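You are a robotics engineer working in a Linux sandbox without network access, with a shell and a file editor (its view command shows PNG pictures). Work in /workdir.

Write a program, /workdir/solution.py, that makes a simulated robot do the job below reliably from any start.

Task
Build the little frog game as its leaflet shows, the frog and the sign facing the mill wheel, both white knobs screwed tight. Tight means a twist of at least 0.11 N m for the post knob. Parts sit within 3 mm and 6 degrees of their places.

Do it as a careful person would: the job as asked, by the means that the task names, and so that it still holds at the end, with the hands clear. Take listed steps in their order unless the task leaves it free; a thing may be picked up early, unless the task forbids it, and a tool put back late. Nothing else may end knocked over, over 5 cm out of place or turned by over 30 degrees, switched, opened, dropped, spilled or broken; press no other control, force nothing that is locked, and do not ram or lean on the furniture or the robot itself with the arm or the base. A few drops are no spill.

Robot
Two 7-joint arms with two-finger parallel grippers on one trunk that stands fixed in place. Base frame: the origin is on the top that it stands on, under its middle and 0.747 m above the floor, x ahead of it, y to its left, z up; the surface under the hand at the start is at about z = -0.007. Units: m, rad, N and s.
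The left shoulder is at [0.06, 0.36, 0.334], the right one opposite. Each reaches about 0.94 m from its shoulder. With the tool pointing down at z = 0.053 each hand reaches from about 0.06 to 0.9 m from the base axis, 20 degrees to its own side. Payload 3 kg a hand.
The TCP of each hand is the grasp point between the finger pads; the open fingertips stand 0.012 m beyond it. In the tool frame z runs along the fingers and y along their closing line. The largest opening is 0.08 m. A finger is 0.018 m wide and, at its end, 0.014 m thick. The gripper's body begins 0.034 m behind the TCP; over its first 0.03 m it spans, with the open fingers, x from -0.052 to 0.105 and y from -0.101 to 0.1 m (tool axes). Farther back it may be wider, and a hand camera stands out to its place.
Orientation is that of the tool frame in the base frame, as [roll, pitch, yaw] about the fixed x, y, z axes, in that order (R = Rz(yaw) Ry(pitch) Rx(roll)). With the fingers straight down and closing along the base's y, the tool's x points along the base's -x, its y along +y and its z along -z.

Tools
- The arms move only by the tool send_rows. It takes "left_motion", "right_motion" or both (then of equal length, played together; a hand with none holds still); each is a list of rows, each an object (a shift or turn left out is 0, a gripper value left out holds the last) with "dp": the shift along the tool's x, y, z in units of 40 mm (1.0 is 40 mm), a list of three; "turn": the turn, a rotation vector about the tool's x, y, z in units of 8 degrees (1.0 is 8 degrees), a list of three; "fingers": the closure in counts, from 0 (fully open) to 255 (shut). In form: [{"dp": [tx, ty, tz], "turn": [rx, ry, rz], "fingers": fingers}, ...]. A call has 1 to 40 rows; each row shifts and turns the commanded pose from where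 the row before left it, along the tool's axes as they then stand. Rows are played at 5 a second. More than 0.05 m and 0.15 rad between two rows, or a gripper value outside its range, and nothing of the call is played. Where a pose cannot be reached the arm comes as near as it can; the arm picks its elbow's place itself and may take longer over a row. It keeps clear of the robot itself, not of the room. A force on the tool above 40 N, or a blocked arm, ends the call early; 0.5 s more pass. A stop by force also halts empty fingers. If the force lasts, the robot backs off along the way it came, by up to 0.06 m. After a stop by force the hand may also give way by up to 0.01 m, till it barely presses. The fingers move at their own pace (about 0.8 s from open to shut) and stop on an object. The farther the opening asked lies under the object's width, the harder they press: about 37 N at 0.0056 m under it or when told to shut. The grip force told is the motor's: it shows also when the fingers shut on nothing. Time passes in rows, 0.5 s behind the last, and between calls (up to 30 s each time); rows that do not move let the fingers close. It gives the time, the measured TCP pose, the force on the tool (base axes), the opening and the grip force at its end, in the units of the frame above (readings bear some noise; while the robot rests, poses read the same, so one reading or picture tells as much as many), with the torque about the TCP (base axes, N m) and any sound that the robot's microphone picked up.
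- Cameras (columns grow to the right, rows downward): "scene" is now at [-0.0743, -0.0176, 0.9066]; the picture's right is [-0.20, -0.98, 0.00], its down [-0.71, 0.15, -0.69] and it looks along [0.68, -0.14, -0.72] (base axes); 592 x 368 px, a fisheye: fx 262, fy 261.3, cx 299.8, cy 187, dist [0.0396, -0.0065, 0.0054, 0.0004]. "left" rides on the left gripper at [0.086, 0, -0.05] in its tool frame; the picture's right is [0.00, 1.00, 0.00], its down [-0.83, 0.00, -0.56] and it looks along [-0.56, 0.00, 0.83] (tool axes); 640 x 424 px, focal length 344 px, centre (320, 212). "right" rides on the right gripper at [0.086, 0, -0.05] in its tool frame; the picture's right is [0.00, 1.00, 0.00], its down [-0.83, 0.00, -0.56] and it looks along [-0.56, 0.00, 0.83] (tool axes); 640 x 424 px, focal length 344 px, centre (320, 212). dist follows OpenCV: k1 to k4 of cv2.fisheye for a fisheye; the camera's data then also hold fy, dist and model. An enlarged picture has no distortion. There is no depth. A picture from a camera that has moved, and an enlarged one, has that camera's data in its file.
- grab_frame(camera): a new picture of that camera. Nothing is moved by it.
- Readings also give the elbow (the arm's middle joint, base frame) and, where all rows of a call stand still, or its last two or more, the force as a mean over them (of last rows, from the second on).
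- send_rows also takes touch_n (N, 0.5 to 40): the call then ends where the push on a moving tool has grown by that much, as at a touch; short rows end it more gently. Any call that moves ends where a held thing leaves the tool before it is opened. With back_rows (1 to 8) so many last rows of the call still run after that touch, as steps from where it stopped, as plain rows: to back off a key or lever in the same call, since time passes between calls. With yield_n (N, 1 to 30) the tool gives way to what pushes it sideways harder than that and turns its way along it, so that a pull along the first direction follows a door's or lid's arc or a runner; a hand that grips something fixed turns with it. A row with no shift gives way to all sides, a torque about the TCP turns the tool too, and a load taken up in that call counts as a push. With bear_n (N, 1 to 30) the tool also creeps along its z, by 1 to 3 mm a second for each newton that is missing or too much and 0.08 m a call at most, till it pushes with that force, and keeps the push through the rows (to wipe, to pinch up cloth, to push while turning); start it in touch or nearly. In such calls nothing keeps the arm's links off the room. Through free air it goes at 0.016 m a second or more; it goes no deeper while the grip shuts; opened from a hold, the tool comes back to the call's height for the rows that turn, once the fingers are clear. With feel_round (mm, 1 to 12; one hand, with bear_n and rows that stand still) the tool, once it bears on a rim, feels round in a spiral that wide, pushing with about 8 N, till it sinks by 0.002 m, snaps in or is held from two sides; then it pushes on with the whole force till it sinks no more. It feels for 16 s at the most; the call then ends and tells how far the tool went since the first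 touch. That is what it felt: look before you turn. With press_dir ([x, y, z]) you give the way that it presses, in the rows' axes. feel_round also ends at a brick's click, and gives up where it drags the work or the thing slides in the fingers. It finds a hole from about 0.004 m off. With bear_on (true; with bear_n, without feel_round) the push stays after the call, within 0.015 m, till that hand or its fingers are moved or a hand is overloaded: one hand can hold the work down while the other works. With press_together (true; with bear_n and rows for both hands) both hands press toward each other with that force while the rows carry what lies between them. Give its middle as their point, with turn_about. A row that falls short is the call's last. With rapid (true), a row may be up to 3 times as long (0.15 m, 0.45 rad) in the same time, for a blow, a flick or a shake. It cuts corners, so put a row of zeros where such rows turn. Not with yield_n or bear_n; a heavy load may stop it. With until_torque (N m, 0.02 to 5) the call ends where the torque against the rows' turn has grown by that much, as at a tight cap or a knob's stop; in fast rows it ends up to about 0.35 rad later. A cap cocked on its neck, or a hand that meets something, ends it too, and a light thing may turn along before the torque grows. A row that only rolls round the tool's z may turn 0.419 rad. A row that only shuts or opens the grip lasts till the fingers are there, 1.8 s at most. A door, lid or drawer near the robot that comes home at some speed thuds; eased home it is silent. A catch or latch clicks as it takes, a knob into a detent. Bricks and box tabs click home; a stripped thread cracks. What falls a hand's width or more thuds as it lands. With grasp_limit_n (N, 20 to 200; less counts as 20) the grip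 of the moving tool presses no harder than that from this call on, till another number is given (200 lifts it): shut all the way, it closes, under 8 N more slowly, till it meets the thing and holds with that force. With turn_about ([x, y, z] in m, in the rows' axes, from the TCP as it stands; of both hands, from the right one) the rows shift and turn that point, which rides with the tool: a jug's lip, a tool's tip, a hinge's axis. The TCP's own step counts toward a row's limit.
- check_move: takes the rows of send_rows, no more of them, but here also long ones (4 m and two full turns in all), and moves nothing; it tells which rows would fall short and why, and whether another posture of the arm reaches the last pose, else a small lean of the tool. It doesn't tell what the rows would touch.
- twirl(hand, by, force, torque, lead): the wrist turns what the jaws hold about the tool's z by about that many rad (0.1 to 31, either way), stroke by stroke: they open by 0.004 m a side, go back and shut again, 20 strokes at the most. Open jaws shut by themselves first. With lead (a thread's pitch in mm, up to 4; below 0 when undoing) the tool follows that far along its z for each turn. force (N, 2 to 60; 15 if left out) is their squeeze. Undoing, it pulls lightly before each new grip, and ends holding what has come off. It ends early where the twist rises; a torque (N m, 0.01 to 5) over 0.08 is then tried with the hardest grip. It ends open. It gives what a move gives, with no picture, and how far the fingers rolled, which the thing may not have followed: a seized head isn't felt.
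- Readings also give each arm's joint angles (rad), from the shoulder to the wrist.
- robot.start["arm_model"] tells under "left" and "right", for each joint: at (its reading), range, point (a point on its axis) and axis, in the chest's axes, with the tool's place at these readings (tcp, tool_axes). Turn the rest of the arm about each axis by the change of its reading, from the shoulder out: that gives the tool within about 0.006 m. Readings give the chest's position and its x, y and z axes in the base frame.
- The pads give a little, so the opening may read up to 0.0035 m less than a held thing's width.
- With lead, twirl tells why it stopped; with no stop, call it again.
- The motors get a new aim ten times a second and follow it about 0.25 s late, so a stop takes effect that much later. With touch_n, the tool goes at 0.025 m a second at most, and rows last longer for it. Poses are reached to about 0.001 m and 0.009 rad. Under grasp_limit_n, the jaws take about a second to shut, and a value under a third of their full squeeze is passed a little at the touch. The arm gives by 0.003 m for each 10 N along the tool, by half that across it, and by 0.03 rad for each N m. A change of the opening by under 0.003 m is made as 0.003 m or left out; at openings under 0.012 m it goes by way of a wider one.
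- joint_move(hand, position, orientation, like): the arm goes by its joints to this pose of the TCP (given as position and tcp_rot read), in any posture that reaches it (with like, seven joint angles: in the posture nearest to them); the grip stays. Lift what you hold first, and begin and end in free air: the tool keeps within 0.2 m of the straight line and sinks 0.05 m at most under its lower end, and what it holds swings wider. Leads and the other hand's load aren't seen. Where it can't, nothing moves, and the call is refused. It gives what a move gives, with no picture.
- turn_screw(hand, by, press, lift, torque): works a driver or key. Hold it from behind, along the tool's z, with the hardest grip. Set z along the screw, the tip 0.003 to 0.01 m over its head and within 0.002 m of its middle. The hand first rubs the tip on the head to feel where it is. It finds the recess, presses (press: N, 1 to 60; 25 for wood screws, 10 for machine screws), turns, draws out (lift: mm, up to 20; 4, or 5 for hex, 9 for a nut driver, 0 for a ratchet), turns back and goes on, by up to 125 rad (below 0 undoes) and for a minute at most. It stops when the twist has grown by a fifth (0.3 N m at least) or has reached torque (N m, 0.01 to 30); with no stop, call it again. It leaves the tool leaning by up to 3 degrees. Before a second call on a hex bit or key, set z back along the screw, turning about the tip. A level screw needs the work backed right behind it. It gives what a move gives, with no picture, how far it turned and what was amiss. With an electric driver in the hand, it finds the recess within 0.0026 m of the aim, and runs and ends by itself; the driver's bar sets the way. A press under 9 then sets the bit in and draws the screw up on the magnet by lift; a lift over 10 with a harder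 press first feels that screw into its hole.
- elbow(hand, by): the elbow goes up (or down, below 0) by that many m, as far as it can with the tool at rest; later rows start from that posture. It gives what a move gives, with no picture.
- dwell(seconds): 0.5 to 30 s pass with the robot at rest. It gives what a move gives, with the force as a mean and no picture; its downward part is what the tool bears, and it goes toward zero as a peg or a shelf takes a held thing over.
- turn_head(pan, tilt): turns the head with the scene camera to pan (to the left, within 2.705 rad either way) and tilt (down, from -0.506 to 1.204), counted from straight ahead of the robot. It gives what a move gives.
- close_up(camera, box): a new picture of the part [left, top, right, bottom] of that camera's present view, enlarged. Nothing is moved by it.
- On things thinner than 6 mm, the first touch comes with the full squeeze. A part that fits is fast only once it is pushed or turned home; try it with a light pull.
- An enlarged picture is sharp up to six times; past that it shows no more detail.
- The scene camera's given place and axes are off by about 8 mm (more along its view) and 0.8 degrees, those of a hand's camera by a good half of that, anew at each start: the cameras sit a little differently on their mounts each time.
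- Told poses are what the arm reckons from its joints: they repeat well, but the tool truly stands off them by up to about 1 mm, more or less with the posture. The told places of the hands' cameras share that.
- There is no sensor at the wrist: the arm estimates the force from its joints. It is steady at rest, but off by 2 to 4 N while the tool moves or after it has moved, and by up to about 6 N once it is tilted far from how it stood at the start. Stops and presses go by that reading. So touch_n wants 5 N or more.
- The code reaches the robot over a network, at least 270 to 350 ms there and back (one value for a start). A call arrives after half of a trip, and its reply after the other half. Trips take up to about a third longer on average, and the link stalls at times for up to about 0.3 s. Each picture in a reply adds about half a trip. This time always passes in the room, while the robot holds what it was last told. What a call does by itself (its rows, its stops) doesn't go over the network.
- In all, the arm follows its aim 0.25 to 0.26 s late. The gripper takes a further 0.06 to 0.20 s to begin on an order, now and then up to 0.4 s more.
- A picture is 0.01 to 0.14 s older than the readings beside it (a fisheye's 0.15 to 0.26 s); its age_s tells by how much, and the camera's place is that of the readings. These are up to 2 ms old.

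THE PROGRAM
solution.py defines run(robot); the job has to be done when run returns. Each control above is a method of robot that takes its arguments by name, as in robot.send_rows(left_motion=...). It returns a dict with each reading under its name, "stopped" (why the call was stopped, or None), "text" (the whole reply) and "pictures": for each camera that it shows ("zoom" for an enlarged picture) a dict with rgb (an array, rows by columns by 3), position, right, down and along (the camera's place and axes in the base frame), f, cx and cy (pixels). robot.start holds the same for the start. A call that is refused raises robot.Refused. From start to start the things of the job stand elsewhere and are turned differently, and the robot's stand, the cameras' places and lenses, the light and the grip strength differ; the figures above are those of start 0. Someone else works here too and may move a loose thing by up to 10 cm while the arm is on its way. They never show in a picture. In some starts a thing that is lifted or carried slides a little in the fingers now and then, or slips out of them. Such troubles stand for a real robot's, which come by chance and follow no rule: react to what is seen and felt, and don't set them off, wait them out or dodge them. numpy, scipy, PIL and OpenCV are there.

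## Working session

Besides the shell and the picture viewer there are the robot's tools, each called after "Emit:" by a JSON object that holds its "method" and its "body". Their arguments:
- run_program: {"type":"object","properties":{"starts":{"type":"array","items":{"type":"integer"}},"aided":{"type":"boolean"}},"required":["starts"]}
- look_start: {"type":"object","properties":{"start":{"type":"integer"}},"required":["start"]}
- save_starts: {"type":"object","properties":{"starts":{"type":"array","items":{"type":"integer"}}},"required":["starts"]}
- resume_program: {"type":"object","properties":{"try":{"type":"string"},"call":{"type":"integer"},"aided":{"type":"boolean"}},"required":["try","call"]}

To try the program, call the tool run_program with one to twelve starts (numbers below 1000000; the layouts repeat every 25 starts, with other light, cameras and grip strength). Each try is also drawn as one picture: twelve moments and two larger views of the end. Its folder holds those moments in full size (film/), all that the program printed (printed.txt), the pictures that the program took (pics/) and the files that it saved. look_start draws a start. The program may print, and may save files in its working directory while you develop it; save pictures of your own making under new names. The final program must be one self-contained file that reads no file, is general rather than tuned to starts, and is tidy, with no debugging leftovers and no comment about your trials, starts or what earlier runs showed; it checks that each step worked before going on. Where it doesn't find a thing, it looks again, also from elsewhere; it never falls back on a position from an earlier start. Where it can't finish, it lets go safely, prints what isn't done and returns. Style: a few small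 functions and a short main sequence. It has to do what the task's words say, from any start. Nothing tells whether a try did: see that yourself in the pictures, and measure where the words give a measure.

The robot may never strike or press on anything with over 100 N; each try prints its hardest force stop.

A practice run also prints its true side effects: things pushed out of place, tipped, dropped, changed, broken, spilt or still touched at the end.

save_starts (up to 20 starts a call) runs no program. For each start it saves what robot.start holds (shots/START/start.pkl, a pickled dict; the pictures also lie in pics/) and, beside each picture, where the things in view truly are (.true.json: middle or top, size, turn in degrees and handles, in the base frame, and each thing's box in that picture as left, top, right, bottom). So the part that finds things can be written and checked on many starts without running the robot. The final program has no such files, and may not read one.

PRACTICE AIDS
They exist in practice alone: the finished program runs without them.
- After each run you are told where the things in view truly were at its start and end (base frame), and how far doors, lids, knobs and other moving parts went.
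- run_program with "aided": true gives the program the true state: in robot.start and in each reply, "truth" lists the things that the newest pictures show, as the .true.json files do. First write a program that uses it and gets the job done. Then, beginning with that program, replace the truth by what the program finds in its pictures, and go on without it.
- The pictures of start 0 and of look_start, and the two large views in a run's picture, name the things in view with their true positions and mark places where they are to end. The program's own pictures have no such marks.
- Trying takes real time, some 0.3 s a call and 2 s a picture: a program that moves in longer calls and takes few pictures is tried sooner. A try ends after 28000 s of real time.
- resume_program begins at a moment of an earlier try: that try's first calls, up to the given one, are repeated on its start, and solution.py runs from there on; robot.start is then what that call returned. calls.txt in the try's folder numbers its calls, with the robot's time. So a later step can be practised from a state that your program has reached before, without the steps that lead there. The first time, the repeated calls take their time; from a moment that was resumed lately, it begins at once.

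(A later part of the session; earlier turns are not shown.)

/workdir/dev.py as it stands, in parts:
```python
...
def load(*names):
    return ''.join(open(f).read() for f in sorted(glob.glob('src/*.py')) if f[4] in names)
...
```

```bash
cd /workdir && cat src/a_geom.py src/b_shapes.py
```

```text
"""Builds the little frog game: frog, mill wheel, bridges, side panels, sign, sun and knobs.

Every thing is modelled as a few convex pieces. Their outlines are matched to the pictures to
find the things, and their surfaces are used to pick grips and paths that touch nothing else.
Poses are 4 x 4 matrices in metres; shapes are written down in millimetres.
"""
import functools
import itertools
from collections import namedtuple
from dataclasses import dataclass

import cv2
import numpy as np
from scipy.optimize import least_squares
from scipy.spatial import ConvexHull
from scipy.spatial.transform import Rotation

MM = 0.001
COLOURS = ["yellow", "white", "green", "red", "pale", "plain"]


# ---------------------------------------------------------------- poses

def frame(position=(0, 0, 0), axes=np.eye(3)):
    pose = np.eye(4)
    pose[:3, :3], pose[:3, 3] = axes, position
    return pose


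def shift(x=0.0, y=0.0, z=0.0):
    return frame((x, y, z))


def turn(axis, degrees):
    return frame(axes=Rotation.from_euler(axis, degrees, degrees=True).as_matrix())


def inv(pose):
    return frame(-pose[:3, :3].T @ pose[:3, 3], pose[:3, :3].T)


def apply(pose, points):
    return np.asarray(points) @ pose[:3, :3].T + pose[:3, 3]


def twist(six):
    """The pose made of a shift and a rotation vector."""
    return frame(six[:3], Rotation.from_rotvec(six[3:]).as_matrix())


def untwist(pose):
    return np.r_[pose[:3, 3], Rotation.from_matrix(pose[:3, :3]).as_rotvec()]


def at_height(pose, height):
    """The pose raised to at least that height."""
    return shift(z=max(0.0, height - pose[2, 3])) @ pose


def heading(pose):
    return np.degrees(np.arctan2(pose[1, 0], pose[0, 0]))


def unit(vectors):
    return vectors / (np.linalg.norm(vectors, axis=-1, keepdims=True) + 1e-12)


# ---------------------------------------------------------------- shapes

def box(xs, ys, zs):
    """The corners of a box; a single number stands for a span that wide about zero."""
    spans = [(-s / 2, s / 2) if np.isscalar(s) else s for s in (xs, ys, zs)]
    return np.array(list(itertools.product(*spans)), float)


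def lathe(profile, sides=20):
    """Points of a round body about z, from pairs of radius and height."""
    angles = np.arange(sides) * 2 * np.pi / sides
    return np.array([(r * np.cos(a), r * np.sin(a), z) for r, z in profile for a in angles])


def ball(radii, sides=12):
    rises = np.linspace(-1.45, 1.45, sides // 2 + 1)
    return lathe(list(zip(np.cos(rises), np.sin(rises))), sides) * radii


def mirrored(*pieces):
    return [piece * (side, 1, 1) for piece in pieces for side in (1, -1)]


def edge_samples(hull, spacing):
    """Rows of point, direction and the two faces' normals along the edges of a convex piece."""
    rows = []
    for face, neighbours in enumerate(hull.neighbors):
        for corner, other in enumerate(neighbours):
            normals = hull.equations[[face, other], :3]
            if other > face and normals[0] @ normals[1] < 0.9999:
                a, b = hull.points[np.delete(hull.simplices[face], corner)]
                count = max(1, round(np.linalg.norm(b - a) / spacing))
                points = a + np.outer((np.arange(count) + 0.5) / count, b - a)
                rows.append(np.c_[points, np.tile(np.r_[unit(b - a), normals.ravel()], (count, 1))])
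    return np.vstack(rows).reshape(-1, 4, 3)


def surface_samples(hull, spacing):
    points = []
    for a, b, c in hull.points[hull.simplices]:
        count = int(np.linalg.norm([b - a, c - a, c - b], axis=1).max() / spacing) + 1
        i, j = np.triu_indices(count + 1)
        points.append(a + np.outer(i / count, b - a) + np.outer(1 - j / count, c - a))
    points = np.vstack(points)
    cells = np.round(points / spacing * 2)
    return np.vstack([hull.points, points[np.unique(cells, axis=0, return_index=True)[1]]])


class Shape:
    """A rigid body made of convex pieces, listed by their colour; a turned one is round about z."""

    def __init__(self, spacing=2, turned=False, **coloured):
        pieces = [(COLOURS.index(name), ConvexHull(points * MM))
                  for name, group in coloured.items() for points in group]
        self.colours = np.array([colour for colour, _ in pieces])
        self.hulls = [hull for _, hull in pieces]
        edges = [edge_samples(hull, spacing * MM) for hull in self.hulls]
        self.edges = np.vstack(edges)
        self.edge_colours = np.repeat(self.colours, [len(rows) for rows in edges])
        self.planes = np.vstack([hull.equations for hull in self.hulls]).astype(np.float32)
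        self.first_planes = np.cumsum([0] + [len(hull.equations) for hull in self.hulls[:-1]])
        self.cloud = np.vstack([surface_samples(hull, 2.5 * spacing * MM) for hull in self.hulls])
        self.bounds = np.array([self.cloud.min(0), self.cloud.max(0)])
        self.middle = self.bounds.mean(0)
        self.radius = np.linalg.norm(self.cloud - self.middle, axis=1).max()
        self.core = self.hulls[0].points.mean(0)
        self.freedom = (1, 1, 1, 1, 1, 1e-4 if turned else 1)
        self.grain = max(3 * MM, self.radius / 16)

    def hits(self, pose, eye, rays):
        """How far each ray from the eye runs till it meets the body, and the colour there."""
        eye, rays = apply(inv(pose), eye), rays @ pose[:3, :3]
        distance, colour = np.full(len(rays), np.inf), np.full(len(rays), -1)
        near = np.linalg.norm(np.cross(self.middle - eye, rays), axis=1) < self.radius
        if near.any():
            slope = rays[near].astype(np.float32) @ self.planes[:, :3].T
            slope[slope == 0] = 1e-9
            cut = -(self.planes @ np.append(eye, 1)).astype(np.float32) / slope
            enter = np.maximum.reduceat(np.where(slope < 0, cut, 0), self.first_planes, axis=1)
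            leave = np.minimum.reduceat(np.where(slope > 0, cut, 9), self.first_planes, axis=1)
            enter[(enter >= leave) | (enter <= 0)] = np.inf
            distance[near], colour[near] = enter.min(1), self.colours[enter.argmin(1)]
        return distance, np.where(np.isfinite(distance), colour, -1)


DECK = 60


def case_shape():
    low, tall = (DECK, DECK + 41.7), (DECK, DECK + 99.8)
    lips = [box(3.6, (9, 16.1), low) + (118 + side, -108, 0) for side in (7.4, -7.4)]
    lips += [lip * (1, -1, 1) for lip in lips]
    lips += [box((101.9, 109), 3.6, tall) + (0, 108 + side, 0) for side in (7.4, -7.4)]
    posts = [box(18.3, 18.3, low) + (118, -108, 0), box(18.3, 18.3, tall) + (118, 108, 0)]
    prong = np.vstack([box(5, (3.1, 7.9), (22, 26)), box(5, (5.2, 7.9), (23, 29.2))])
    brass = mirrored(box((20.6, 23.6), (5.4, 64.6), (0, 6)),
                     *[lathe([(6.5, 0), (6.5, 12)]) + (x, -55, 0) for x in (47, 93)],
                     *[piece + (21, -55, 0) for piece in (box(5, 15.8, (0, 22)), prong, prong * (1, -1, 1))])
    brass += [box(47.2, (5.4, 8.4), (0, 6)), box(47.2, (61.6, 64.6), (0, 6))]
    return Shape(green=[box(259.7, 239.7, (DECK - 9.5, DECK))],
                 red=[box(255.8, 235.8, (0, DECK - 9.5))] + mirrored(*posts, *lips),
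                 yellow=[piece + (0, 0, DECK) for piece in brass],
                 plain=mirrored(lathe([(3, DECK + 100), (3, DECK + 111.5)], 8) + (118, 108, 0)))


def frog_shape():
    jaws = [apply(turn("x", -24), box(27.2, (-10.7, 8), 4.7)) + (0, -17, 40.5),
            box(26.4, (-28.2, -9), (21.5, 26.2))]
    limbs = mirrored(ball(4.8) + (9, -14.7, 47), ball((6.2, 12.8, 9.7)) + (14, 11, 15.6),
                     apply(turn("x", -20), box(4, 5, 18)) + (14, -17.5, 15))
    return Shape(yellow=[box(40, 51.6, (0, 7)), ball((18.2, 21.2, 18), 20) + (0, 3.2, 24), *jaws, *limbs],
                 plain=[box(22, (-21, -10), (26, 38))])


def wheel_shape():
    hub, axle = (apply(turn("y", 90), lathe([(r, -half), (r, half)], 12)) for r, half in ((4, 17.5), (2.5, 27)))
    return Shape(yellow=[box(29.9, 37.7, 3), box(29.9, 3, 37.7), hub], plain=[axle])


def bridge_shape():
    ribs = [box((x, x), 14, (-9, 0)) + (0, 0, 40.8 - 8 * (x / 28) ** 2) for x in np.linspace(-28, 28, 7)]
    legs = mirrored(lathe([(2.2, 0), (3, 1.5), (3, 30)], 12) + (23, 0, 0))
    return Shape(yellow=[np.vstack(ribs[k:k + 2]) for k in (2, 3, 1, 4, 0, 5)] + legs)


def sun_shape():
    ray = np.vstack([box(11.3, 8, 42.1), box(1.8, 8, 51.7)])
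    return Shape(yellow=[apply(turn("y", angle), ray) + (0, 0, 40) for angle in range(0, 180, 30)]
                 + [box(16, 6, (0, 25))])


def panel(length, height):
    return np.vstack([box(length, 10, (1.4, height - 1.4)), box(length - 2.8, 7.2, (0, height))])


def board_shape():
    holders = mirrored(box(5, 16, (9, 38)) + (21, -5, 0),
                       *[lathe([(7, 9), (7, 19)], 12) + (x, -71, 0) for x in (32, 78)])
    return Shape(3, pale=[box(210, 200, (0, 9))], plain=holders + [box(24, 14, (9, 21)) + (55, 65, 0)])


def rack_shape():
    clips = [box(24, 6, (9, 23)) + (65, slot + side, 0) for slot in (-60, 0, 60) for side in (9, -9)]
    return Shape(3, pale=[box(230, 170, (0, 9))], plain=mirrored(*clips))


def leaflet_shape():
    return Shape(4, white=[apply(turn("x", -28), box(420, (0, 3), (0, 300)))])


def hand_boxes(opening):
    """Low and high corners of the fingers, palm, camera and wrist, in the tool's frame."""
    finger = [box(18, (0, 14), (-7, 12)), box(20, (7, 21), (-16, -6)), box(22, (10, 26), (-35, -16))]
    body = [box(40, 202, (-110, -34)), box((-52, -20), 36, (-88, -50)), box((70, 108), 26, (-95, -54)),
            box((20, 70), 12, (-110, -72)), box(130, 130, (-290, -108))]
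    pieces = mirrored(*[piece[:, (1, 0, 2)] + (opening / MM / 2, 0, 0) for piece in finger])
    return np.array([piece[:, (1, 0, 2)] for piece in pieces] + body)[:, (0, -1)] * MM


@functools.cache
def hand_shape(opening_mm):
    return Shape(4, plain=[box(*corners.T / MM) for corners in hand_boxes(opening_mm * MM)])


# ---------------------------------------------------------------- kinds of things and their grips

Grip = namedtuple("Grip", "pose width cost final")
X, Y, Z = np.eye(3)


def grips(points, closing, approach, width, pitches, cost=0.0, depths=(3,), final=True):
    """Tool poses in a part's frame; the pinched point lies a depth beyond the TCP."""
    axes = np.column_stack([np.cross(closing, approach), closing, approach])
    return [Grip(frame(np.multiply(point, MM), axes) @ turn("y", pitch) @ turn("z", flip) @ shift(z=-depth * MM),
                 width * MM, cost + 0.03 * depth, final)
            for point, pitch, flip, depth in itertools.product(points, pitches, (0, 180), depths)]


def all_round(some, twins):
    return [grip._replace(pose=twin @ grip.pose) for twin in twins for grip in some]


@dataclass
class Kind:
    """usual and fallen: body directions that may point down. entry: how deep the part goes into its seat."""
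    name: str
    shape: Shape
    grips: tuple = ()
    twins: tuple = (np.eye(4),)
    entry: float = 0.0
    usual: tuple = (-Z,)
    fallen: tuple = ()


BOTH_WAYS = (np.eye(4), turn("z", 180))
PADDLES = [turn("x", angle) for angle in range(0, 360, 90)]
SPINS = [turn("z", angle) for angle in range(0, 360, 15)]
LEANS = range(-45, 46, 15)
AROUND = range(-180, 180, 15)

CASE = Kind("case", case_shape())
BOARD = Kind("figure board", board_shape())
RACK = Kind("panel rack", rack_shape())
LEAFLET = Kind("leaflet", leaflet_shape())
FROG = Kind(
    "frog", frog_shape(), entry=6 * MM,
    grips=grips([(0, 5, 22)], X, -Z, 39, AROUND) + grips([(0, 0, 4)], Y, Z, 52, AROUND, 0.5, final=False)
    + grips([(10, 0, 4), (-10, 0, 4)], Y, Z, 52, AROUND, 0.7, final=False),
    fallen=[(0.4, 0, -1), (-0.4, 0, -1), (0, 0.4, -1), (0, -0.4, -1), X, -X, Y, -Y, (0, 0.35, 1)])
WHEEL = Kind(
    "mill wheel", wheel_shape(), entry=7.5 * MM, twins=[a @ b for a in BOTH_WAYS for b in PADDLES],
    grips=all_round(grips([(0, 0, 15)], Y, -Z, 3, (-20, 0, 20)), PADDLES)
    + grips([(0, 0, 0)], X, -Z, 54, AROUND, 0.8),
    usual=[(0, 0.27, -1)], fallen=[-Z, (0, 1, -1), (0.84, 0, -0.54), (0.74, 0.47, -0.47)])
BRIDGE = Kind(
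    "bridge", bridge_shape(), entry=12 * MM, twins=BOTH_WAYS,
    grips=grips([(0, 0, 35)], Y, -Z, 14, range(-90, 91, 15)) + grips([(0, 0, 35)], Y, Z, 14, (0,), 0.5, final=False)
    + all_round(grips([(17, 0, 33)], Y, -Z, 14, range(-90, 91, 15), 0.5), BOTH_WAYS)
    + grips([(0, 0, 28.5)], X, -Z, 56, AROUND, 0.4, (3, 7), final=False)
    + grips([(0, 0, 36.3)], Z, Y, 9, AROUND, 0.6, (3, 7), final=False)
    + all_round(grips([(23, 0, 12)], X, Y, 6, AROUND, 1.2, (3, 7), final=False), BOTH_WAYS),
    usual=[-Z, Y], fallen=[(0.25, 0, -1), (0.3, 1, 0), (-0.3, 1, 0), (0, 1, 0.4), (0, 1, -0.4), Z])
SIDE = Kind(
    "side panel", Shape(yellow=[panel(193.7, 40)]), entry=42 * MM,
    twins=[a @ b for a in BOTH_WAYS for b in (np.eye(4), shift(z=40 * MM) @ turn("x", 180))],
    grips=[grip for x in range(-60, 61, 15) for grip in grips([(x, 0, 32)], Y, -Z, 10, LEANS, abs(x) / 60)
           + grips([(x, 0, 20)], Z, Y, 40, (0, 180), abs(x) / 60, (8,), final=False)],
    fallen=[Y])
SIGN = Kind(
    "sign", Shape(yellow=[panel(212.8, 98), box(22, 12, (98, 110))]), entry=100 * MM,
    grips=[grip for x in (-40, -23, 23, 40) for grip in grips([(x, 0, 90)], Y, -Z, 10, LEANS, abs(x) / 40)]
    + grips([(0, 0, 108)], X, Y, 22, (0, 180), 0, (8,), final=False),
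    fallen=[Y, -Y])
SUN = Kind(
    "sun", sun_shape(), entry=12 * MM, twins=BOTH_WAYS,
    grips=grips([(0, 0, 40)], Y, -Z, 8, range(-90, 91, 15), -0.3, (13, 22))
    + all_round(grips([(0, 0, 40)], X, Y, 50, (0, 180), 0, (9,), final=False),
                [shift(z=40 * MM) @ turn("y", angle) @ shift(z=-40 * MM) for angle in (-45, -15, 15, 45)]),
    fallen=[Y, (0, 1, 0.3), (0, 1, -0.3)])
KNOB = Kind(
    "knob", Shape(turned=True, white=[lathe([(16, 0), (16, 21.7), (13.3, 26), (7, 30.4), (1, 32)], 24)]),
    entry=11.5 * MM, twins=SPINS[::2],
    grips=all_round(grips([(0, 0, 14)], Y, -Z, 32, (0,))
                    + grips([(0, 0, 14)], Y, -Z, 32, [a for a in range(-160, 181, 20) if a], final=False),
                    SPINS[:12]),
    usual=[(0, 0.2, -1)], fallen=[(0, 0.5, -1), Y, (0, 0.5, 1)])


@dataclass(eq=False)
class Thing:
    kind: Kind
    pose: np.ndarray = None
    fitted: bool = False

    @property
    def middle(self):
        return apply(self.pose, self.kind.shape.middle)
```

```bash
cd /workdir && cat src/c_vision.py
```

```text
# ---------------------------------------------------------------- matching outlines to pictures

def likeness(rgb, colour):
    """How much each pixel looks like the colour; a clear edge is a drop by about one."""
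    r, g, b = np.moveaxis(np.log(rgb + 6), -1, 0)
    name = COLOURS[colour]
    if name == "yellow":
        return (np.minimum(r, g) - b) / 0.5 + (rgb[..., :2].min(-1) - rgb[..., 2]) / 80
    if name == "white":
        return (b - 0.6 * np.maximum(r, g)) / 0.3
    if name == "pale":
        return (g + b) / 0.6
    return (g - r) / 0.35 if name == "green" else (r - g) / 0.35


class View:
    """A picture, the pose of the camera that took it, and by how much that may be off."""

    def __init__(self, picture, pose, doubt=0.3 * MM):
        self.rgb = cv2.GaussianBlur(picture["rgb"].astype(np.float32), (0, 0), 0.8)
        self.f, self.centre = picture["f"], np.array([picture["cx"], picture["cy"]]) - 0.5
        self.size = np.array(self.rgb.shape[1::-1])
        self.pose, self.doubt = pose, doubt

    def project(self, points):
        local = apply(inv(self.pose), points)
        depth = np.maximum(local[..., 2], 1e-3)
        return local[..., :2] / depth[..., None] * self.f + self.centre, depth

    def shows(self, pixels, border=4):
        return ((pixels > border) & (pixels < self.size - 1 - border)).all(-1)

    def sample(self, pixels):
        return cv2.remap(self.rgb, pixels.astype(np.float32), None, cv2.INTER_LINEAR,
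                         borderMode=cv2.BORDER_REPLICATE)


def outline(shape, pose, view, others=(), limit=500):
    """Points, outward directions and colours of the body's visible colour borders."""
    eye = view.pose[:3, 3]
    points = apply(pose, shape.edges[:, 0])
    along, first, second = np.moveaxis(shape.edges[:, 1:] @ pose[:3, :3].T, 1, 0)
    rays = points - eye
    rim = (np.sum(first * rays, 1) < 0) != (np.sum(second * rays, 1) < 0)
    pick = np.flatnonzero(rim & view.shows(view.project(points)[0])
                          & (shape.edge_colours != COLOURS.index("plain")))
    pick = pick[::len(pick) // limit + 1]
    points, colours = points[pick], shape.edge_colours[pick]
    outward = unit(np.cross(along[pick], rays[pick]))
    outward *= np.sign(np.sum(outward * (first + second)[pick], 1))[:, None]
    reach = np.linalg.norm(rays[pick], axis=1)
    beside = unit(rays[pick] + outward * np.maximum(0.6 * MM, 2 * reach / view.f)[:, None])
    nearest, behind = shape.hits(pose, eye, beside)
    for other, place in others:
        distance, colour = other.hits(place, eye, beside)
        behind = np.where(distance < nearest, colour, behind)
        nearest = np.minimum(distance, nearest)
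    seen = (nearest > reach - 2 * MM) & (behind != colours)
    return points[seen], outward[seen], colours[seen]


def match_edges(view, points, outward, colours, reach):
    """How far outward of each outline point the picture's edge lies, and how clear that is."""
    pixels, depth = view.project(points)
    normal = view.project(points + outward * MM)[0] - pixels
    scale = np.linalg.norm(normal, axis=1) / MM
    normal = unit(normal)
    span = reach * np.median(scale)
    stride = max(1.0, span / 16)
    steps = np.arange(-int(span / stride) - 5, int(span / stride) + 6) * stride
    lines = pixels[:, None] + normal[:, None] * steps[:, None]
    across = (normal[:, ::-1] * (1.5, -1.5))[:, None]
    profile = sum(view.sample(lines + k * across) for k in (-1, 0, 1)) / 3
    like = np.zeros(profile.shape[:2])
    for colour in set(colours):
        like[colours == colour] = likeness(profile[colours == colour], colour)
    drop = np.clip(like[:, :-6] - like[:, 6:], 0, 1)
    change = np.linalg.norm(profile[:, 3:-1] - profile[:, 1:-3], axis=2)
    contrast = np.sqrt(change[:, 1:-1] / (change.max(1, keepdims=True) + 1e-6))
    peak = (change[:, 1:-1] >= change[:, :-2]) & (change[:, 1:-1] >= change[:, 2:])
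    merit = peak * contrast * (0.1 + drop) * np.exp(-0.5 * (steps[3:-3] / max(span, 2)) ** 2)
    rows, best = np.arange(len(points)), merit.argmax(1)
    before, at, after = (change[rows, best + k] for k in range(3))
    fine = np.clip((after - before) / (2 * (2 * at - before - after) + 1e-6), -0.5, 0.5)
    offset = (steps[3:-3][best] + fine * stride) / scale
    return offset, drop[rows, best] * peak[rows, best], np.maximum(0.25 * MM, 0.6 * depth / view.f)


def solve_step(slopes, offset, clear, noise, reach, moved, stiffness):
    """A least-squares step that pays little heed to edges which disagree with the rest."""
    step = np.zeros(len(moved))
    for width in (reach, reach / 2, reach / 4):
        misfit = (offset - slopes @ step) / np.maximum(width, noise)
        weight = clear / (1 + misfit ** 2) ** 2 / (noise ** 2 + width ** 2) / 6
        step = np.linalg.solve(slopes.T * weight @ slopes + np.diag(stiffness),
                               slopes.T * weight @ offset - stiffness * moved)
    return step


def agreement(shape, pose, view, others=()):
    """For each visible outline point, whether it lies on a clear edge."""
    points, outward, colours = outline(shape, pose, view, others)
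    if len(points) < 12:
        return np.zeros(0)
    offset, clear, noise = match_edges(view, points, outward, colours, MM)
    return np.minimum(1, 2 * clear) * (abs(offset) < 2.5 * noise)


FREE = (0.02, 0.02, 0.02, 0.5, 0.5, 0.5)
LEVEL = (0.02, 0.02, 0.02, 1e-4, 1e-4, 0.5)
ON_TABLE = (0.03, 0.03, 1e-4, 1e-4, 1e-4, 0.3)


def refine(shape, start, views, others=(), reach=6 * MM, slack=FREE):
    """Moves a pose, within its slack about the body's own axes, till the outline lies on edges.

    Gives the new pose and the share of the visible outline that the pictures bear out.
    """
    middle, axes = start @ frame(shape.middle), start[:3, :3]
    slack = np.minimum(slack, shape.freedom)
    stiffness = 1 / np.square(np.r_[slack, np.repeat([view.doubt for view in views], 3)])
    moved, seen = np.zeros(len(stiffness)), [start] * len(views)
    for reach in np.geomspace(reach, 1.2 * MM, 2 + int(2.5 * np.log(reach / MM))):
        rows = []
        for own, view, place in zip(np.eye(len(views)), views, seen):
            points, outward, colours = outline(shape, place, view, others)
            if len(points):
                levers = np.cross(points - apply(place, shape.middle), outward)
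                found = match_edges(view, points, outward, colours, reach)
                rows.append(np.column_stack([outward @ axes, levers @ axes, np.kron(own, outward), *found]))
        if not rows:
            return start, 0.0
        rows = np.vstack(rows)
        moved += solve_step(rows[:, :-3], *rows[:, -3:].T, reach, moved, stiffness)
        pose = middle @ twist(moved[:6]) @ frame(-shape.middle)
        seen = [frame(own) @ pose for own in moved[6:].reshape(-1, 3)]
    marks = np.concatenate([agreement(shape, place, view, others) for view, place in zip(views, seen)])
    return pose, marks.sum() / (len(marks) + 5)


def shown_share(shape, pose, views, others):
    """The share of a body's outline that the other bodies leave in sight."""
    seen, whole = (sum(len(outline(shape, pose, view, hiding)[0]) for view in views) for hiding in (others, ()))
    return seen / max(whole, 1)


# ---------------------------------------------------------------- searching the table

BEARINGS = 16


def edge_maps(view, colour, grain):
    """For each outward direction, how clear an edge of the colour lies within grain pixels."""
    like = cv2.GaussianBlur(likeness(view.rgb, colour), (0, 0), 0.8)
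    slope = -np.dstack(np.gradient(like)[::-1])
    strength = np.clip(5 * np.linalg.norm(slope, axis=2) - 0.2, 0, 1)
    angles = np.arange(BEARINGS) * 2 * np.pi / BEARINGS
    facing = np.maximum(unit(slope) @ np.float32([np.cos(angles), np.sin(angles)]), 0) ** 6
    disc = cv2.getStructuringElement(cv2.MORPH_ELLIPSE, (int(grain * 0.5) * 2 + 1,) * 2)
    return np.array([cv2.GaussianBlur(cv2.dilate(strength * facing[..., k], disc), (0, 0), grain / 4)
                     for k in range(BEARINGS)])


def look_up(image, view, points, *layer):
    pixels = np.clip(view.project(points)[0].round().astype(int), 0, view.size - 1)
    return image[(*layer, pixels[..., 1], pixels[..., 0])]


def coloured_spots(views, colour, region, grain):
    """The points of a grid at which every picture shows the colour."""
    axes = [np.arange(low, high + grain / 2, grain) for low, high in region]
    spots = np.stack(np.meshgrid(*axes), -1).reshape(-1, 3)
    for view in views:
        like = likeness(view.rgb, colour)
        mask = cv2.dilate(np.uint8(like > np.percentile(like, 45) + 0.8), np.ones((5, 5)))
        spots = spots[view.shows(view.project(spots)[0]) & (look_up(mask, view, spots) > 0)]
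    return spots


def attitudes(downs, step):
    """Orientations that have one of the given body directions pointing down."""
    for down in downs:
        rest = frame(axes=Rotation.align_vectors([(0, 0, -1)], [unit(np.array(down, float))])[0].as_matrix())
        yield from (turn("z", yaw) @ rest for yaw in np.arange(0, 360, step))


def vote(shape, pose, shifts, view, maps):
    """How well the outline meets the edges when the body is moved by each of the shifts."""
    points, outward, colours = outline(shape, pose, view, limit=250)
    pick = np.flatnonzero(colours == shape.colours[0])
    pick = pick[::len(pick) // 50 + 1]
    points, outward = points[pick], outward[pick]
    du, dv = (view.project(points + outward * MM)[0] - view.project(points)[0]).T
    bearings = np.round(np.arctan2(dv, du) / (2 * np.pi) * BEARINGS).astype(int) % BEARINGS
    return look_up(maps, view, points + shifts[:, None], bearings).sum(1) / (len(points) + 2)


def guesses(shape, downs, views, spots, floors):
    """Rough poses, best first, with the body's core at a spot and its underside near that spot's floor."""
    if not len(spots):
        return []
    middle, found = spots.mean(0), []
    maps = [edge_maps(view, shape.colours[0], shape.grain * view.f / view.project(middle)[1]) for view in views]
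    for attitude in attitudes(downs, np.degrees(1.7 * shape.grain / shape.radius)):
        attitude = attitude @ frame(-shape.core)
        gap = spots[:, 2] + apply(attitude, shape.cloud)[:, 2].min() - floors
        near = spots[abs(gap - 5 * MM) < 6 * MM + shape.grain / 2]
        if len(near):
            centre = near.mean(0)
            votes = sum(vote(shape, frame(centre) @ attitude, near - centre, *pair) for pair in zip(views, maps))
            for _ in range(4):
                best = votes.argmax()
                found.append((votes[best], frame(near[best]) @ attitude))
                votes[np.linalg.norm(near - near[best], axis=1) < 6 * shape.grain] = 0
    return [pose for votes, pose in sorted(found, key=lambda pair: -pair[0]) if votes > 0.2 * len(views)]
```

```bash
cd /workdir && cat src/e_arm.py src/f_survey.py dev.py mont.py
```

```text
# ---------------------------------------------------------------- cameras and arms

DOWN = turn("y", 180)


def tool_pose(position, yaw, tilt=0.0):
    return shift(*position) @ turn("z", yaw) @ DOWN @ turn("y", tilt)


def told_pose(picture):
    axes = np.column_stack([picture["right"], picture["down"], picture["along"]])
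    return frame(picture["position"], Rotation.from_matrix(axes).as_matrix())


class Arm:
    """One arm: where it is, where it was told to be, and how to get it elsewhere."""

    def __init__(self, robot, name):
        self.robot, self.name = robot, name
        self.side = 1 if name == "left" else -1
        self.shoulder = np.array(robot.start["arm_model"][name]["point"][0][:2])
        self.park = tool_pose((0.38, 0.6 * self.side, 0.44), -90 * self.side, -13)
        self.read(robot.start)
        self.aim, self.readings = self.tool, 1

    def read(self, reply):
        axes = Rotation.from_euler("xyz", reply[self.name + "_tcp_rot"]).as_matrix()
        self.tool = frame(reply[self.name + "_position"], axes)
        self.opening = reply[self.name + "_grip_width"]
        self.reply = reply

    def follow(self, reply):
        """Takes in a reply; the aim is averaged toward the readings, which scatter about it."""
        self.read(reply)
        miss = untwist(inv(self.aim) @ self.tool)
        arrived = not reply["stopped"] and np.linalg.norm(miss[:3]) < 2.5 * MM and np.linalg.norm(miss[3:]) < 0.025
        self.readings = min(self.readings + 1, 10) if arrived else 1
        self.aim = self.aim @ twist(miss / self.readings)
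        return arrived

    def coordinates(self, pose):
        """Position, lean and wrist turn of a pose; the turn is counted within the wrist's range."""
        axis = np.cross((0, 0, -1), pose[:3, 2])
        lean = unit(axis) * np.arctan2(np.linalg.norm(axis), -pose[2, 2])
        level = Rotation.from_rotvec(-lean).apply(-pose[:3, 0])
        middle = np.arctan2(*(pose[:2, 3] - self.shoulder)[::-1]) - self.side * np.pi / 4
        yaw = middle + (np.arctan2(level[1], level[0]) - middle + np.pi) % (2 * np.pi) - np.pi
        return np.r_[pose[:3, 3], lean, yaw]

    def between(self, poses, step=0.035, swing=0.13):
        """The poses passed on the way through the given ones, without the first."""
        passed = []
        for a, b in itertools.pairwise(map(self.coordinates, poses)):
            angle = np.linalg.norm((b - a)[3:6]) + abs(b[6] - a[6])
            count = int(max(np.linalg.norm((b - a)[:3]) / step, angle / swing)) + 1
            passed += [twist(c[:6]) @ turn("z", np.degrees(c[6])) @ DOWN for c in np.linspace(a, b, count + 1)[1:]]
        return passed

    def rows(self, poses):
        steps = [untwist(inv(a) @ b) for a, b in itertools.pairwise([self.aim, *poses])]
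        return {self.name + "_motion": [{"dp": (s[:3] / 0.04).tolist(), "turn": (np.degrees(s[3:]) / 8).tolist()}
                                        for s in steps]}

    def can_reach(self, *poses):
        way = self.between([self.aim, *poses], step=0.25, swing=0.8)
        return len(way) <= 40 and "fall short" not in self.robot.check_move(**self.rows(way))["text"]

    def move(self, *poses, step=0.035, **options):
        """Moves through the poses and tells whether the last one was reached."""
        way = self.between([self.aim, *poses], step)
        for first in range(0, len(way), 40):
            part = way[first:first + 40]
            reply = self.robot.send_rows(**self.rows(part), **options)
            self.aim = part[-1]
            if not self.follow(reply):
                return False
        return True

    def fingers(self, opening):
        closure = round(255 * (1 - min(opening / 0.08, 1)))
        self.follow(self.robot.send_rows(**{self.name + "_motion": [{"fingers": closure}]}))

    def holds(self, grip):
        return max(grip.width - 4.5 * MM, 0.8 * MM) < self.opening < grip.width + 3 * MM


class Bench:
    """The robot, its cameras' corrections and all that is known of the things on the table."""

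    def __init__(self, robot):
        self.robot = robot
        self.arms = {name: Arm(robot, name) for name in ("left", "right")}
        self.lenses = dict(robot.start["pictures"])
        self.eyes = {name: inv(arm.tool) @ told_pose(self.lenses[name]) for name, arm in self.arms.items()}
        self.mounts = {name: np.eye(4) for name in self.lenses}
        self.case = Thing(CASE)
        self.parts = [Thing(kind) for kind in (SIGN, SIDE, SIDE, KNOB, KNOB, FROG, SUN, WHEEL, BRIDGE, BRIDGE)]
        self.props = []

    @property
    def table(self):
        return self.case.pose[2, 3]

    def other(self, arm):
        return self.arms["right" if arm.name == "left" else "left"]

    def things(self, *without):
        return [thing for thing in (self.case, *self.parts, *self.props)
                if thing.pose is not None and thing not in without]

    def bodies(self, *without):
        """The shapes and poses of all that can hide something."""
        hands = [(hand_shape(round(arm.opening / MM)), arm.tool) for arm in self.arms.values()]
        return [(thing.kind.shape, thing.pose) for thing in self.things(*without)] + hands

    def cloud(self, *without):
        return np.vstack([apply(thing.pose, thing.kind.shape.cloud) for thing in self.things(*without)])

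    def look(self, camera, point, radius, doubt=0.3 * MM):
        """A new picture, enlarged to what lies within the radius of the point."""
        lens = self.lenses[camera]
        eye = self.arms[camera].tool @ self.eyes[camera] if camera in self.arms else told_pose(lens)
        local = apply(inv(eye @ self.mounts[camera]), point)
        off_axis = local[:2] / local[2]
        if "dist" in lens:
            off_axis = unit(off_axis) * np.arctan(np.linalg.norm(off_axis))
        size = np.array(lens["rgb"].shape[1::-1])
        half = lens["f"] * radius / local[2] * (np.ones(2) if "dist" in lens else size / size[1])
        half = np.clip(half, size / 12, size / 2)
        centre = np.clip(off_axis * lens["f"] + (lens["cx"], lens["cy"]), half, size - half)
        corners = np.r_[centre - half, centre + half].round().astype(int).tolist()
        picture = self.robot.close_up(camera=camera, box=corners)["pictures"]["zoom"]
        return View(picture, told_pose(picture) @ self.mounts[camera], doubt)


# ---------------------------------------------------------------- finding the case, adjusting the cameras

class Trouble(Exception):
    """A step did not go as planned."""


def find_case(bench):
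    view = bench.look("scene", (0.35, 0.05, 0.05), 0.42)
    known = bench.case.pose is not None
    table = bench.table if known else 0.0
    height = table + CASE.shape.core[2]
    spots = coloured_spots([view], CASE.shape.colours[0], [(0.1, 0.7), (-0.4, 0.5), (height, height)], 10 * MM)
    slack = ON_TABLE if known else (0.03, 0.03, 0.01, 0.02, 0.02, 0.3)
    fits = [refine(CASE.shape, guess, [view], reach=20 * MM, slack=slack)
            for guess in guesses(CASE.shape, CASE.usual, [view], spots, table)[:12]]
    pose, score = max(fits, key=lambda fit: fit[1], default=(None, 0))
    if score < 0.35:
        raise Trouble("the case is not to be seen")
    bench.case.pose = pose


def calibrate(bench, arm):
    """Looks at the case from four sides and works out how the hand's camera sits on its mount."""
    deck, sights = shift(z=DECK * MM), []
    centre = (bench.case.pose @ deck)[:3, 3]
    for yaw, tilt in ((10, 8), (90, 0), (170, 12), (90, 36)):
        tool = tool_pose((0, 0, 0), -arm.side * yaw, tilt)
        arm.move(frame(centre - apply(tool @ bench.eyes[arm.name], (0, -0.025, 0.36))) @ tool)
        view = bench.look(arm.name, centre, 0.17, doubt=1e-6)
        rough, _ = refine(CASE.shape, bench.case.pose, [view], (), 25 * MM, (0.03, 0.03, 0.02, 0.01, 0.01, 0.05))
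        seen, score = refine(CASE.shape, rough, [view], reach=4 * MM)
        if score > 0.6:
            sights.append((view.pose, inv(view.pose) @ seen @ deck))
    arm.move(arm.park)
    if len(sights) < 3:
        raise Trouble(f"the {arm.name} camera does not show the case well")

    def case_pose(x):
        return frame(x[6:9]) @ turn("z", np.degrees(x[9]))

    def misses(x):
        gaps = [untwist(inv(case_pose(x) @ deck) @ eye @ twist(x[:6]) @ seen) for eye, seen in sights]
        return np.r_[np.ravel(gaps / np.repeat((0.3 * MM, 0.002), 3)), x[:6] / 0.01]

    rough = bench.case.pose
    start = np.r_[np.zeros(6), rough[:3, 3], np.arctan2(rough[1, 0], rough[0, 0])]
    best = least_squares(misses, start, x_scale=MM, loss="soft_l1").x
    bench.mounts[arm.name] = bench.mounts[arm.name] @ twist(best[:6])
    bench.case.pose = case_pose(best)


def get_ready(bench):
    """Parks the arms where they see the table, and ties all three cameras to the case."""
    bench.robot.turn_head(pan=0.05, tilt=1.1)
    for arm in bench.arms.values():
        arm.move(at_height(arm.aim, 0.4), arm.park)
    bench.lenses["scene"] = bench.robot.grab_frame(camera="scene")["pictures"]["scene"]
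    find_case(bench)
    rough = bench.case.pose
    for arm in bench.arms.values():
        calibrate(bench, arm)
    view = bench.look("scene", bench.case.middle, 0.2, doubt=1e-6)
    seen, score = refine(CASE.shape, rough, [view], reach=8 * MM)
    if score < 0.6:
        raise Trouble("the scene camera does not show the case well")
    bench.mounts["scene"] = bench.mounts["scene"] @ inv(view.pose) @ bench.case.pose @ inv(seen) @ view.pose


def track_case(bench):
    """Follows the case if it has been moved."""
    view = bench.look("scene", bench.case.middle, 0.2, doubt=1e-6)
    pose, score = refine(CASE.shape, bench.case.pose, [view], bench.bodies(bench.case), 4 * MM, ON_TABLE)
    before = bench.case.pose
    if score < 0.6:
        find_case(bench)
    else:
        bench.case.pose = pose
    for part in bench.parts:
        if part.fitted:
            part.pose = bench.case.pose @ inv(before) @ part.pose


# ---------------------------------------------------------------- finding the parts

PATCH = 0.18


def patches(bench):
    """The middles of the patches of table that are searched, those beside the case first."""
    offsets = [(0.04, 0.27), (0.04, -0.27), (0, 0)]
    offsets += [(x, y) for y in (-0.2, 0.2, -0.45, 0.45, 0) for x in (-0.1, 0.16)]
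    return [(*(bench.case.pose[:2, 3] + offset), bench.table + 0.03) for offset in offsets]


def from_afar(bench, point):
    """Pictures of a patch from the head and from the nearer parked hand."""
    hand = "left" if point[1] > bench.case.pose[1, 3] else "right"
    return [bench.look("scene", point, PATCH + 0.02, 1.2 * MM), bench.look(hand, point, PATCH - 0.01, 1.2 * MM)]


def from_above(bench, point):
    """Pictures of a patch from a hand that goes over it."""
    arm, views = bench.arms["left" if point[1] > bench.case.pose[1, 3] else "right"], []
    for tilt in (10, 45):
        tool = tool_pose((0, 0, 0), -arm.side * 70, tilt)
        tool = frame(point - apply(tool @ bench.eyes[arm.name], (0, 0, 0.42))) @ tool
        arm.move(shift(x=max(0, 0.38 - tool[0, 3])) @ tool)
        views.append(bench.look(arm.name, point, PATCH + 0.02, MM))
    arm.move(arm.park)
    return views


def search(bench, part, downs, point, views):
    """The pose of the part that best explains the pictures of a patch, and its score."""
    shape, others = part.kind.shape, bench.bodies(part)
    region = [(point[0] - PATCH, point[0] + PATCH), (point[1] - PATCH, point[1] + PATCH),
              (bench.table + 3 * MM, bench.table + 0.125)]
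    spots = coloured_spots(views, shape.colours[0], region, shape.grain)
    on_case = (abs(apply(inv(bench.case.pose), spots)[:, :2]) < CASE.shape.bounds[1, :2]).all(1)
    fits, tried = [(None, 0.0)], []
    for guess in guesses(shape, downs, views, spots, bench.table + on_case * DECK * MM)[:150]:
        core = apply(guess, shape.core)
        if sum(np.linalg.norm(core - old) < 4 * shape.grain for old in tried) < 5 and len(tried) < 20:
            tried.append(core)
            pose, score = refine(shape, guess, views, others, 2.2 * shape.grain)
            fits.append((pose, score * min(1, 0.3 + shown_share(shape, pose, views, others))))
    return max(fits, key=lambda fit: fit[1])


def survey(bench, wanted=None):
    """Checks where the loose parts are; one of the wanted kind is searched for by all means."""
    track_case(bench)
    points = patches(bench)
    pictures = functools.cache(lambda source, point: source(bench, point))
    for part in bench.parts:
        if part.pose is not None and not part.fitted:
            nearest = min(points, key=lambda p: max(np.abs(part.middle - p).max(), PATCH - 0.05))
            pose, score = refine(part.kind.shape, part.pose, pictures(from_afar, nearest), bench.bodies(part), 4 * MM)
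            part.pose = pose if score > 0.6 else None
    for part in bench.parts:
        usual, fallen = part.kind.usual, part.kind.fallen
        rounds = [(from_afar, points[:2], usual, 0.75), (from_afar, points[:2], fallen, 0.72),
                  (from_afar, points[2:3], [*usual, *fallen], 0.65)]
        if part.kind is wanted:
            rounds += [(from_afar, points[3:], [*usual, *fallen], 0.65), (from_above, points[:3], [*usual, *fallen], 0.55)]
        fits = []
        for source, where, downs, enough in rounds:
            if part.pose is None:
                fits += [search(bench, part, downs, point, pictures(source, point)) for point in where]
                pose, score = max(fits, key=lambda fit: fit[1])
                part.pose = pose if score > enough else None


def find_props(bench):
    """Finds the leaflets, and the board and the rack by the parts that stand in them."""
    bench.props = []
    view = bench.look("scene", (0.5, 0.05, 0.1), 0.62)
    height = bench.table + LEAFLET.shape.core[2]
    spots = coloured_spots([view], LEAFLET.shape.colours[0], [(0.4, 0.85), (-0.6, 0.7), (height, height)], 15 * MM)
    fits = [refine(LEAFLET.shape, guess, [view], bench.bodies(), 30 * MM, ON_TABLE)
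            for guess in guesses(LEAFLET.shape, LEAFLET.usual, [view], spots, bench.table)[:16]]
    for pose, score in sorted(fits, key=lambda fit: -fit[1]):
        leaflet = Thing(LEAFLET, pose)
        if score > 0.45 and all(np.linalg.norm(leaflet.middle - prop.middle) > 0.3 for prop in bench.props):
            bench.props.append(leaflet)
    stands = [(BOARD, [(WHEEL, 0, -5), (SUN, 55, 65)]), (RACK, [(SIGN, 0, 60), (SIDE, 0, -60)])]
    for kind, seats in stands:
        starts = [shift(*part.pose[:2, 3], bench.table) @ turn("z", heading(part.pose)) @ way @ shift(-x * MM, -y * MM)
                  for seated, x, y in seats for part in bench.things() if part.kind is seated for way in BOTH_WAYS]
        if starts:
            start = min(starts, key=lambda a: sorted(np.linalg.norm(a - b) for b in starts)[1])
            views = from_afar(bench, start[:3, 3])
            pose, _ = refine(kind.shape, start, views, bench.bodies(), 4 * MM, ON_TABLE)
            bench.props.append(Thing(kind, pose))
import pickle, glob, time
def load(*names):
    return ''.join(open(f).read() for f in sorted(glob.glob('src/*.py')) if f[4] in names)
exec(load('a','c'))
np.set_printoptions(precision=2,suppress=True,linewidth=170)
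def told(p): return frame(p['position'],Rotation.from_matrix(np.c_[p['right'],p['down'],p['along']]).as_matrix())
def draw(view,items,others=(),rot=True,scale=1):
    im=np.clip(view.rgb[:,:,::-1]*1.2,0,255).astype(np.uint8).copy()
    if scale!=1: im=cv2.resize(im,None,fx=scale,fy=scale)
    for sh,T in items:
        P,o,c=outline(sh,T,view,[x for x in others if x[1] is not T],limit=3000)
        for u in (view.project(P)[0]+.5)*scale-.5:
            cv2.circle(im,(int(u[0]*16),int(u[1]*16)),14,(255,255,0),-1,cv2.LINE_AA,4)
    return np.ascontiguousarray(im[::-1,::-1]) if rot else im
def sheet(ims,cols,name='v/a.png',s=1,crop=0):
    if crop: ims=[i[:,max(0,(i.shape[1]-crop)//2):(i.shape[1]+crop)//2] for i in ims]
    h=max(i.shape[0] for i in ims); w=max(i.shape[1] for i in ims);o=[]
    for i in ims:
        c=np.zeros((h,w,3),np.uint8); c[:i.shape[0],:i.shape[1]]=i;o.append(c)
    while len(o)%cols: o.append(np.zeros((h,w,3),np.uint8))
    g=np.vstack([np.hstack(o[i:i+cols]) for i in range(0,len(o),cols)])
    cv2.imwrite(name,g if s==1 else cv2.resize(g,None,fx=s,fy=s,interpolation=cv2.INTER_AREA))
def show(T): return f"{np.round(T[:3,3]*1000,1)} {np.round(Rotation.from_matrix(T[:3,:3]).as_euler('xyz',degrees=True),1)}"
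def param_jac(build,prm,free,sh,T,P,out):
    """d(outward offset)/d(param): via support vertices of the owning piece"""
    Pl=apply(inv(T),P); ol=out@T[:3,:3]
    base=[p*MM for g in build(**prm).values() for p in g]
    d=np.array([np.abs((Pl@h.equations[:,:3].T+h.equations[:,3]).max(1)) + np.abs((ol@h.points.T).max(1)-np.sum(ol*Pl,1)) for h in sh.hulls]); own=d.argmin(0)
    J=np.zeros((len(P),len(free)))
    W={}
    for k in set(own):
        m=own==k; s=ol[m]@base[k].T; ok=s>s.max(1,keepdims=True)-2e-6
        w=ok/(np.linalg.norm(Pl[m][:,None]-base[k],axis=2)+1e-6); W[k]=w/w.sum(1,keepdims=True)
    for j,n in enumerate(free):
        new=[p*MM for g in build(**{**prm,n:prm[n]+0.01}).values() for p in g]
        for k in W:
            dv=(new[k]-base[k])/0.01
            if np.abs(dv).max()>0: J[own==k,j]=np.sum((W[k]@dv)*ol[own==k],1)
    return J
import sys, cv2, numpy as np, os
# mont.py out cols rot files...   env: S scale, CROP central crop width
out,cols,rot=sys.argv[1],int(sys.argv[2]),int(sys.argv[3])
S=float(os.environ.get('S',1)); CR=int(os.environ.get('CROP',0))
ims=[cv2.imread(f) for f in sys.argv[4:]]
if CR: ims=[i[:,max(0,(i.shape[1]-CR)//2):(i.shape[1]+CR)//2] for i in ims]
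if rot: ims=[np.ascontiguousarray(i[::-1,::-1]) for i in ims]
if S!=1: ims=[cv2.resize(i,None,fx=S,fy=S,interpolation=cv2.INTER_AREA) for i in ims]
h=max(i.shape[0] for i in ims); w=max(i.shape[1] for i in ims)
o=[]
for i,f in zip(ims,sys.argv[4:]):
    c=np.zeros((h,w,3),np.uint8); c[:i.shape[0],:i.shape[1]]=i
    cv2.putText(c,'/'.join(f.split('/')[-2:])[-30:],(3,12),0,0.4,(0,255,255),1); o.append(c)
while len(o)%cols: o.append(np.zeros((h,w,3),np.uint8))
cv2.imwrite(out,np.vstack([np.hstack(o[i:i+cols]) for i in range(0,len(o),cols)]))
```

```bash
cd /workdir && ls pics v runs/004_start0 runs/004_start0/pics runs/006_start3/pics | head -150; python -c "
import json;d=json.load(open('shots/0/pics/000_scene.true.json'));print(json.dumps(d)[:5000])"
```

```text
pics:

runs/004_start0:
b0.png
b0_br0.png
b0_br1.png
b0_frog.png
b0_k0.png
b0_k1.png
b0_sun.png
b0_wheel.png
b1.png
b1_br0.png
b1_br1.png
b1_frog.png
b1_k0.png
b1_k1.png
b1_sun.png
b1_wheel.png
b2.png
b3.png
b3_br0.png
b3_br1.png
b3_frog.png
b3_k0.png
b3_k1.png
b3_sun.png
b3_wheel.png
b4.png
b5.png
b5_br0.png
b5_br1.png
b5_frog.png
b5_k0.png
b5_k1.png
b5_sun.png
b5_wheel.png
b6.png
b7.png
b7_br0.png
b7_br1.png
b7_frog.png
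b7_k0.png
b7_k1.png
b7_sun.png
b7_wheel.png
calls.txt
film
film.png
g0.png
g0z.png
g1.png
g1z.png
g2own.png
g2z.png
g3.png
lc0.png
lc1.png
lc2.png
lc3.png
log.pkl
pics
printed.txt
r0.png
r0_all.png
r0_end.png
r0_top.png
r1.png
r1_all.png
r1_end.png
r1_top.png
r2.png
r2_all.png
r2_end.png
r2_top.png
r3.png
r3_all.png
r3_end.png
r3_top.png
solution.py

runs/004_start0/pics:
000_left.json
000_left.png
000_right.json
000_right.png
000_scene.json
000_scene.png
006_right.json
006_right.png
007_zoom.json
007_zoom.png
008_zoom.json
008_zoom.png
009_zoom.json
009_zoom.png
011_zoom.json
011_zoom.png
012_zoom.json
012_zoom.png
013_zoom.json
013_zoom.png
014_zoom.json
014_zoom.png
018_right.json
018_right.png
019_zoom.json
019_zoom.png
020_zoom.json
020_zoom.png
021_zoom.json
021_zoom.png
022_zoom.json
022_zoom.png
023_zoom.json
023_zoom.png
024_zoom.json
024_zoom.png
026_zoom.json
026_zoom.png
029_right.json
029_right.png
033_right.json
033_right.png
034_zoom.json
034_zoom.png
035_zoom.json
035_zoom.png
036_zoom.json
036_zoom.png
037_zoom.json
037_zoom.png
038_zoom.json
038_zoom.png
039_zoom.json
039_zoom.png
041_zoom.json
041_zoom.png
045_right.json
045_right.png
048_right.json
048_right.png
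050_zoom.json
050_zoom.png
051_zoom.json
051_zoom.png
052_zoom.json
052_zoom.png
053_zoom.json
053_zoom.png
{"time_s": 0.0, "things": [{"name": "frog game case", "centre": [0.376, 0.093, 0.078], "size": [0.26, 0.24, 0.171], "yaw": -92.0, "tilt": 0, "foot_top_z": [-0.007, 0.164], "box": [201, 219, 284, 309]}, {"name": "sign panel", "centre": [0.456, 0.361, 0.057], "size": [0.213, 0.012, 0.11], "yaw": -92.0, "tilt": 0, "foot_top_z": [0.002, 0.112], "box": [146, 244, 206, 270]}, {"name": "side panel", "centre": [0.336, 0.365, 0.022], "size": [0.194, 0.01, 0.04], "yaw": -92.0, "tilt": 0, "foot_top_z": [0.002, 0.042], "box": [150, 278, 203, 298]}, {"name": "side panel", "centre": [0.396, 0.363, 0.022], "size": [0.194, 0.01, 0.04], "yaw": -92.0, "tilt": 0, "foot_top_z": [0.002, 0.042], "box": [152, 264, 203, 283]}, {"name": "brass frog", "centre": [0.461, -0.109, 0.028], "size": [0.04, 0.056, 0.053], "yaw": -87.0, "tilt": 0, "foot_top_z": [0.002, 0.055], "box": [288, 236, 300, 252]}, {"name": "brass bridge", "centre": [0.332, -0.147, 0.022], "size": [0.056, 0.014, 0.041], "yaw": -114.0, "tilt": 0, "foot_top_z": [0.002, 0.043], "box": [302, 264, 318, 273]}, {"name": "brass bridge", "centre": [0.341, -0.279, 0.009], "size": [0.056, 0.014, 0.041], "yaw": 108.0, "tilt": 97, "foot_top_z": [-0.008, 0.027], "box": [335, 255, 350, 268]}, {"name": "mill wheel", "centre": [0.401, -0.167, 0.024], "size": [0.054, 0.038, 0.038], "yaw": -87.0, "tilt": 15, "foot_top_z": [0.001, 0.047], "box": [305, 247, 318, 259]}, {"name": "brass sun", "centre": [0.474, -0.219, 0.035], "size": [0.052, 0.008, 0.066], "yaw": -87.0, "tilt": 0, "foot_top_z": [0.002, 0.068], "box": [313, 227, 326, 237]}, {"name": "post knob", "centre": [0.314, -0.073, 0.018], "size": [0.032, 0.032, 0.032], "yaw": 88.0, "tilt": 0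, "foot_top_z": [0.002, 0.034], "box": [288, 273, 296, 283]}, {"name": "post knob", "centre": [0.449, -0.284, 0.013], "size": [0.032, 0.032, 0.032], "yaw": 179.0, "tilt": 22, "foot_top_z": [-0.008, 0.034], "box": [332, 235, 340, 244]}, {"name": "pump piston leaflet", "centre": [0.679, -0.188, 0.125], "size": [0.42, 0.193, 0.265], "yaw": -92.0, "tilt": 0, "foot_top_z": [-0.007, 0.258], "box": [247, 148, 351, 225]}, {"name": "frog game leaflet", "centre": [0.685, 0.401, 0.125], "size": [0.42, 0.193, 0.265], "yaw": -92.0, "tilt": 0, "foot_top_z": [-0.007, 0.258], "box": [117, 168, 221, 248]}, {"name": "figure board", "centre": [0.406, -0.167, 0.012], "size": [0.21, 0.2, 0.038], "yaw": -87.0, "tilt": 0, "foot_top_z": [-0.007, 0.031], "box": [279, 228, 345, 283]}, {"name": "panel rack", "centre": [0.396, 0.363, 0.004], "size": [0.23, 0.17, 0.023], "yaw": -92.0, "tilt": 0, "foot_top_z": [-0.007, 0.016], "box": [147, 250, 211, 305]}]}
```

View /workdir/start0/pics/000_scene.png

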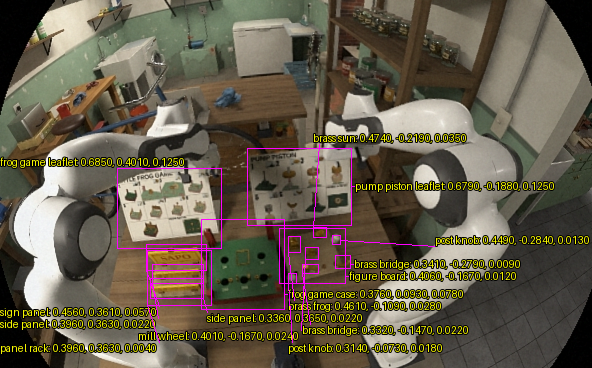

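```bash
cd /workdir && ls runs/003_start0 runs/002_start0 | head -100; S=0.8 python mont.py v/a.png 3 1 runs/004_start0/{b0,b1,b3,r0,r1,lc0}.png
```

```text
runs/002_start0:
calls.txt
film
film.png
pics
printed.txt
solution.py

runs/003_start0:
c0.png
c0_fork.png
c0_frame.png
c0_sockL.png
c0_sockR.png
c1.png
c1_fork.png
c1_fpost.png
c1_frame.png
c1_post.png
c1_sockL.png
c1_sockR.png
c2.png
c3.png
c3_fork.png
c3_fpost.png
c3_frame.png
c3_post.png
c3_sockL.png
c3_sockR.png
c4.png
c4_fork.png
c4_frame.png
c4_sockL.png
c4_sockR.png
c5.png
c6.png
c6_fpost.png
c6_post.png
calls.txt
film
film.png
log.pkl
p0.png
p0_z.png
p1.png
p1_z.png
p2.png
p2_z.png
p3.png
p3_z.png
pics
printed.txt
solution.py
```

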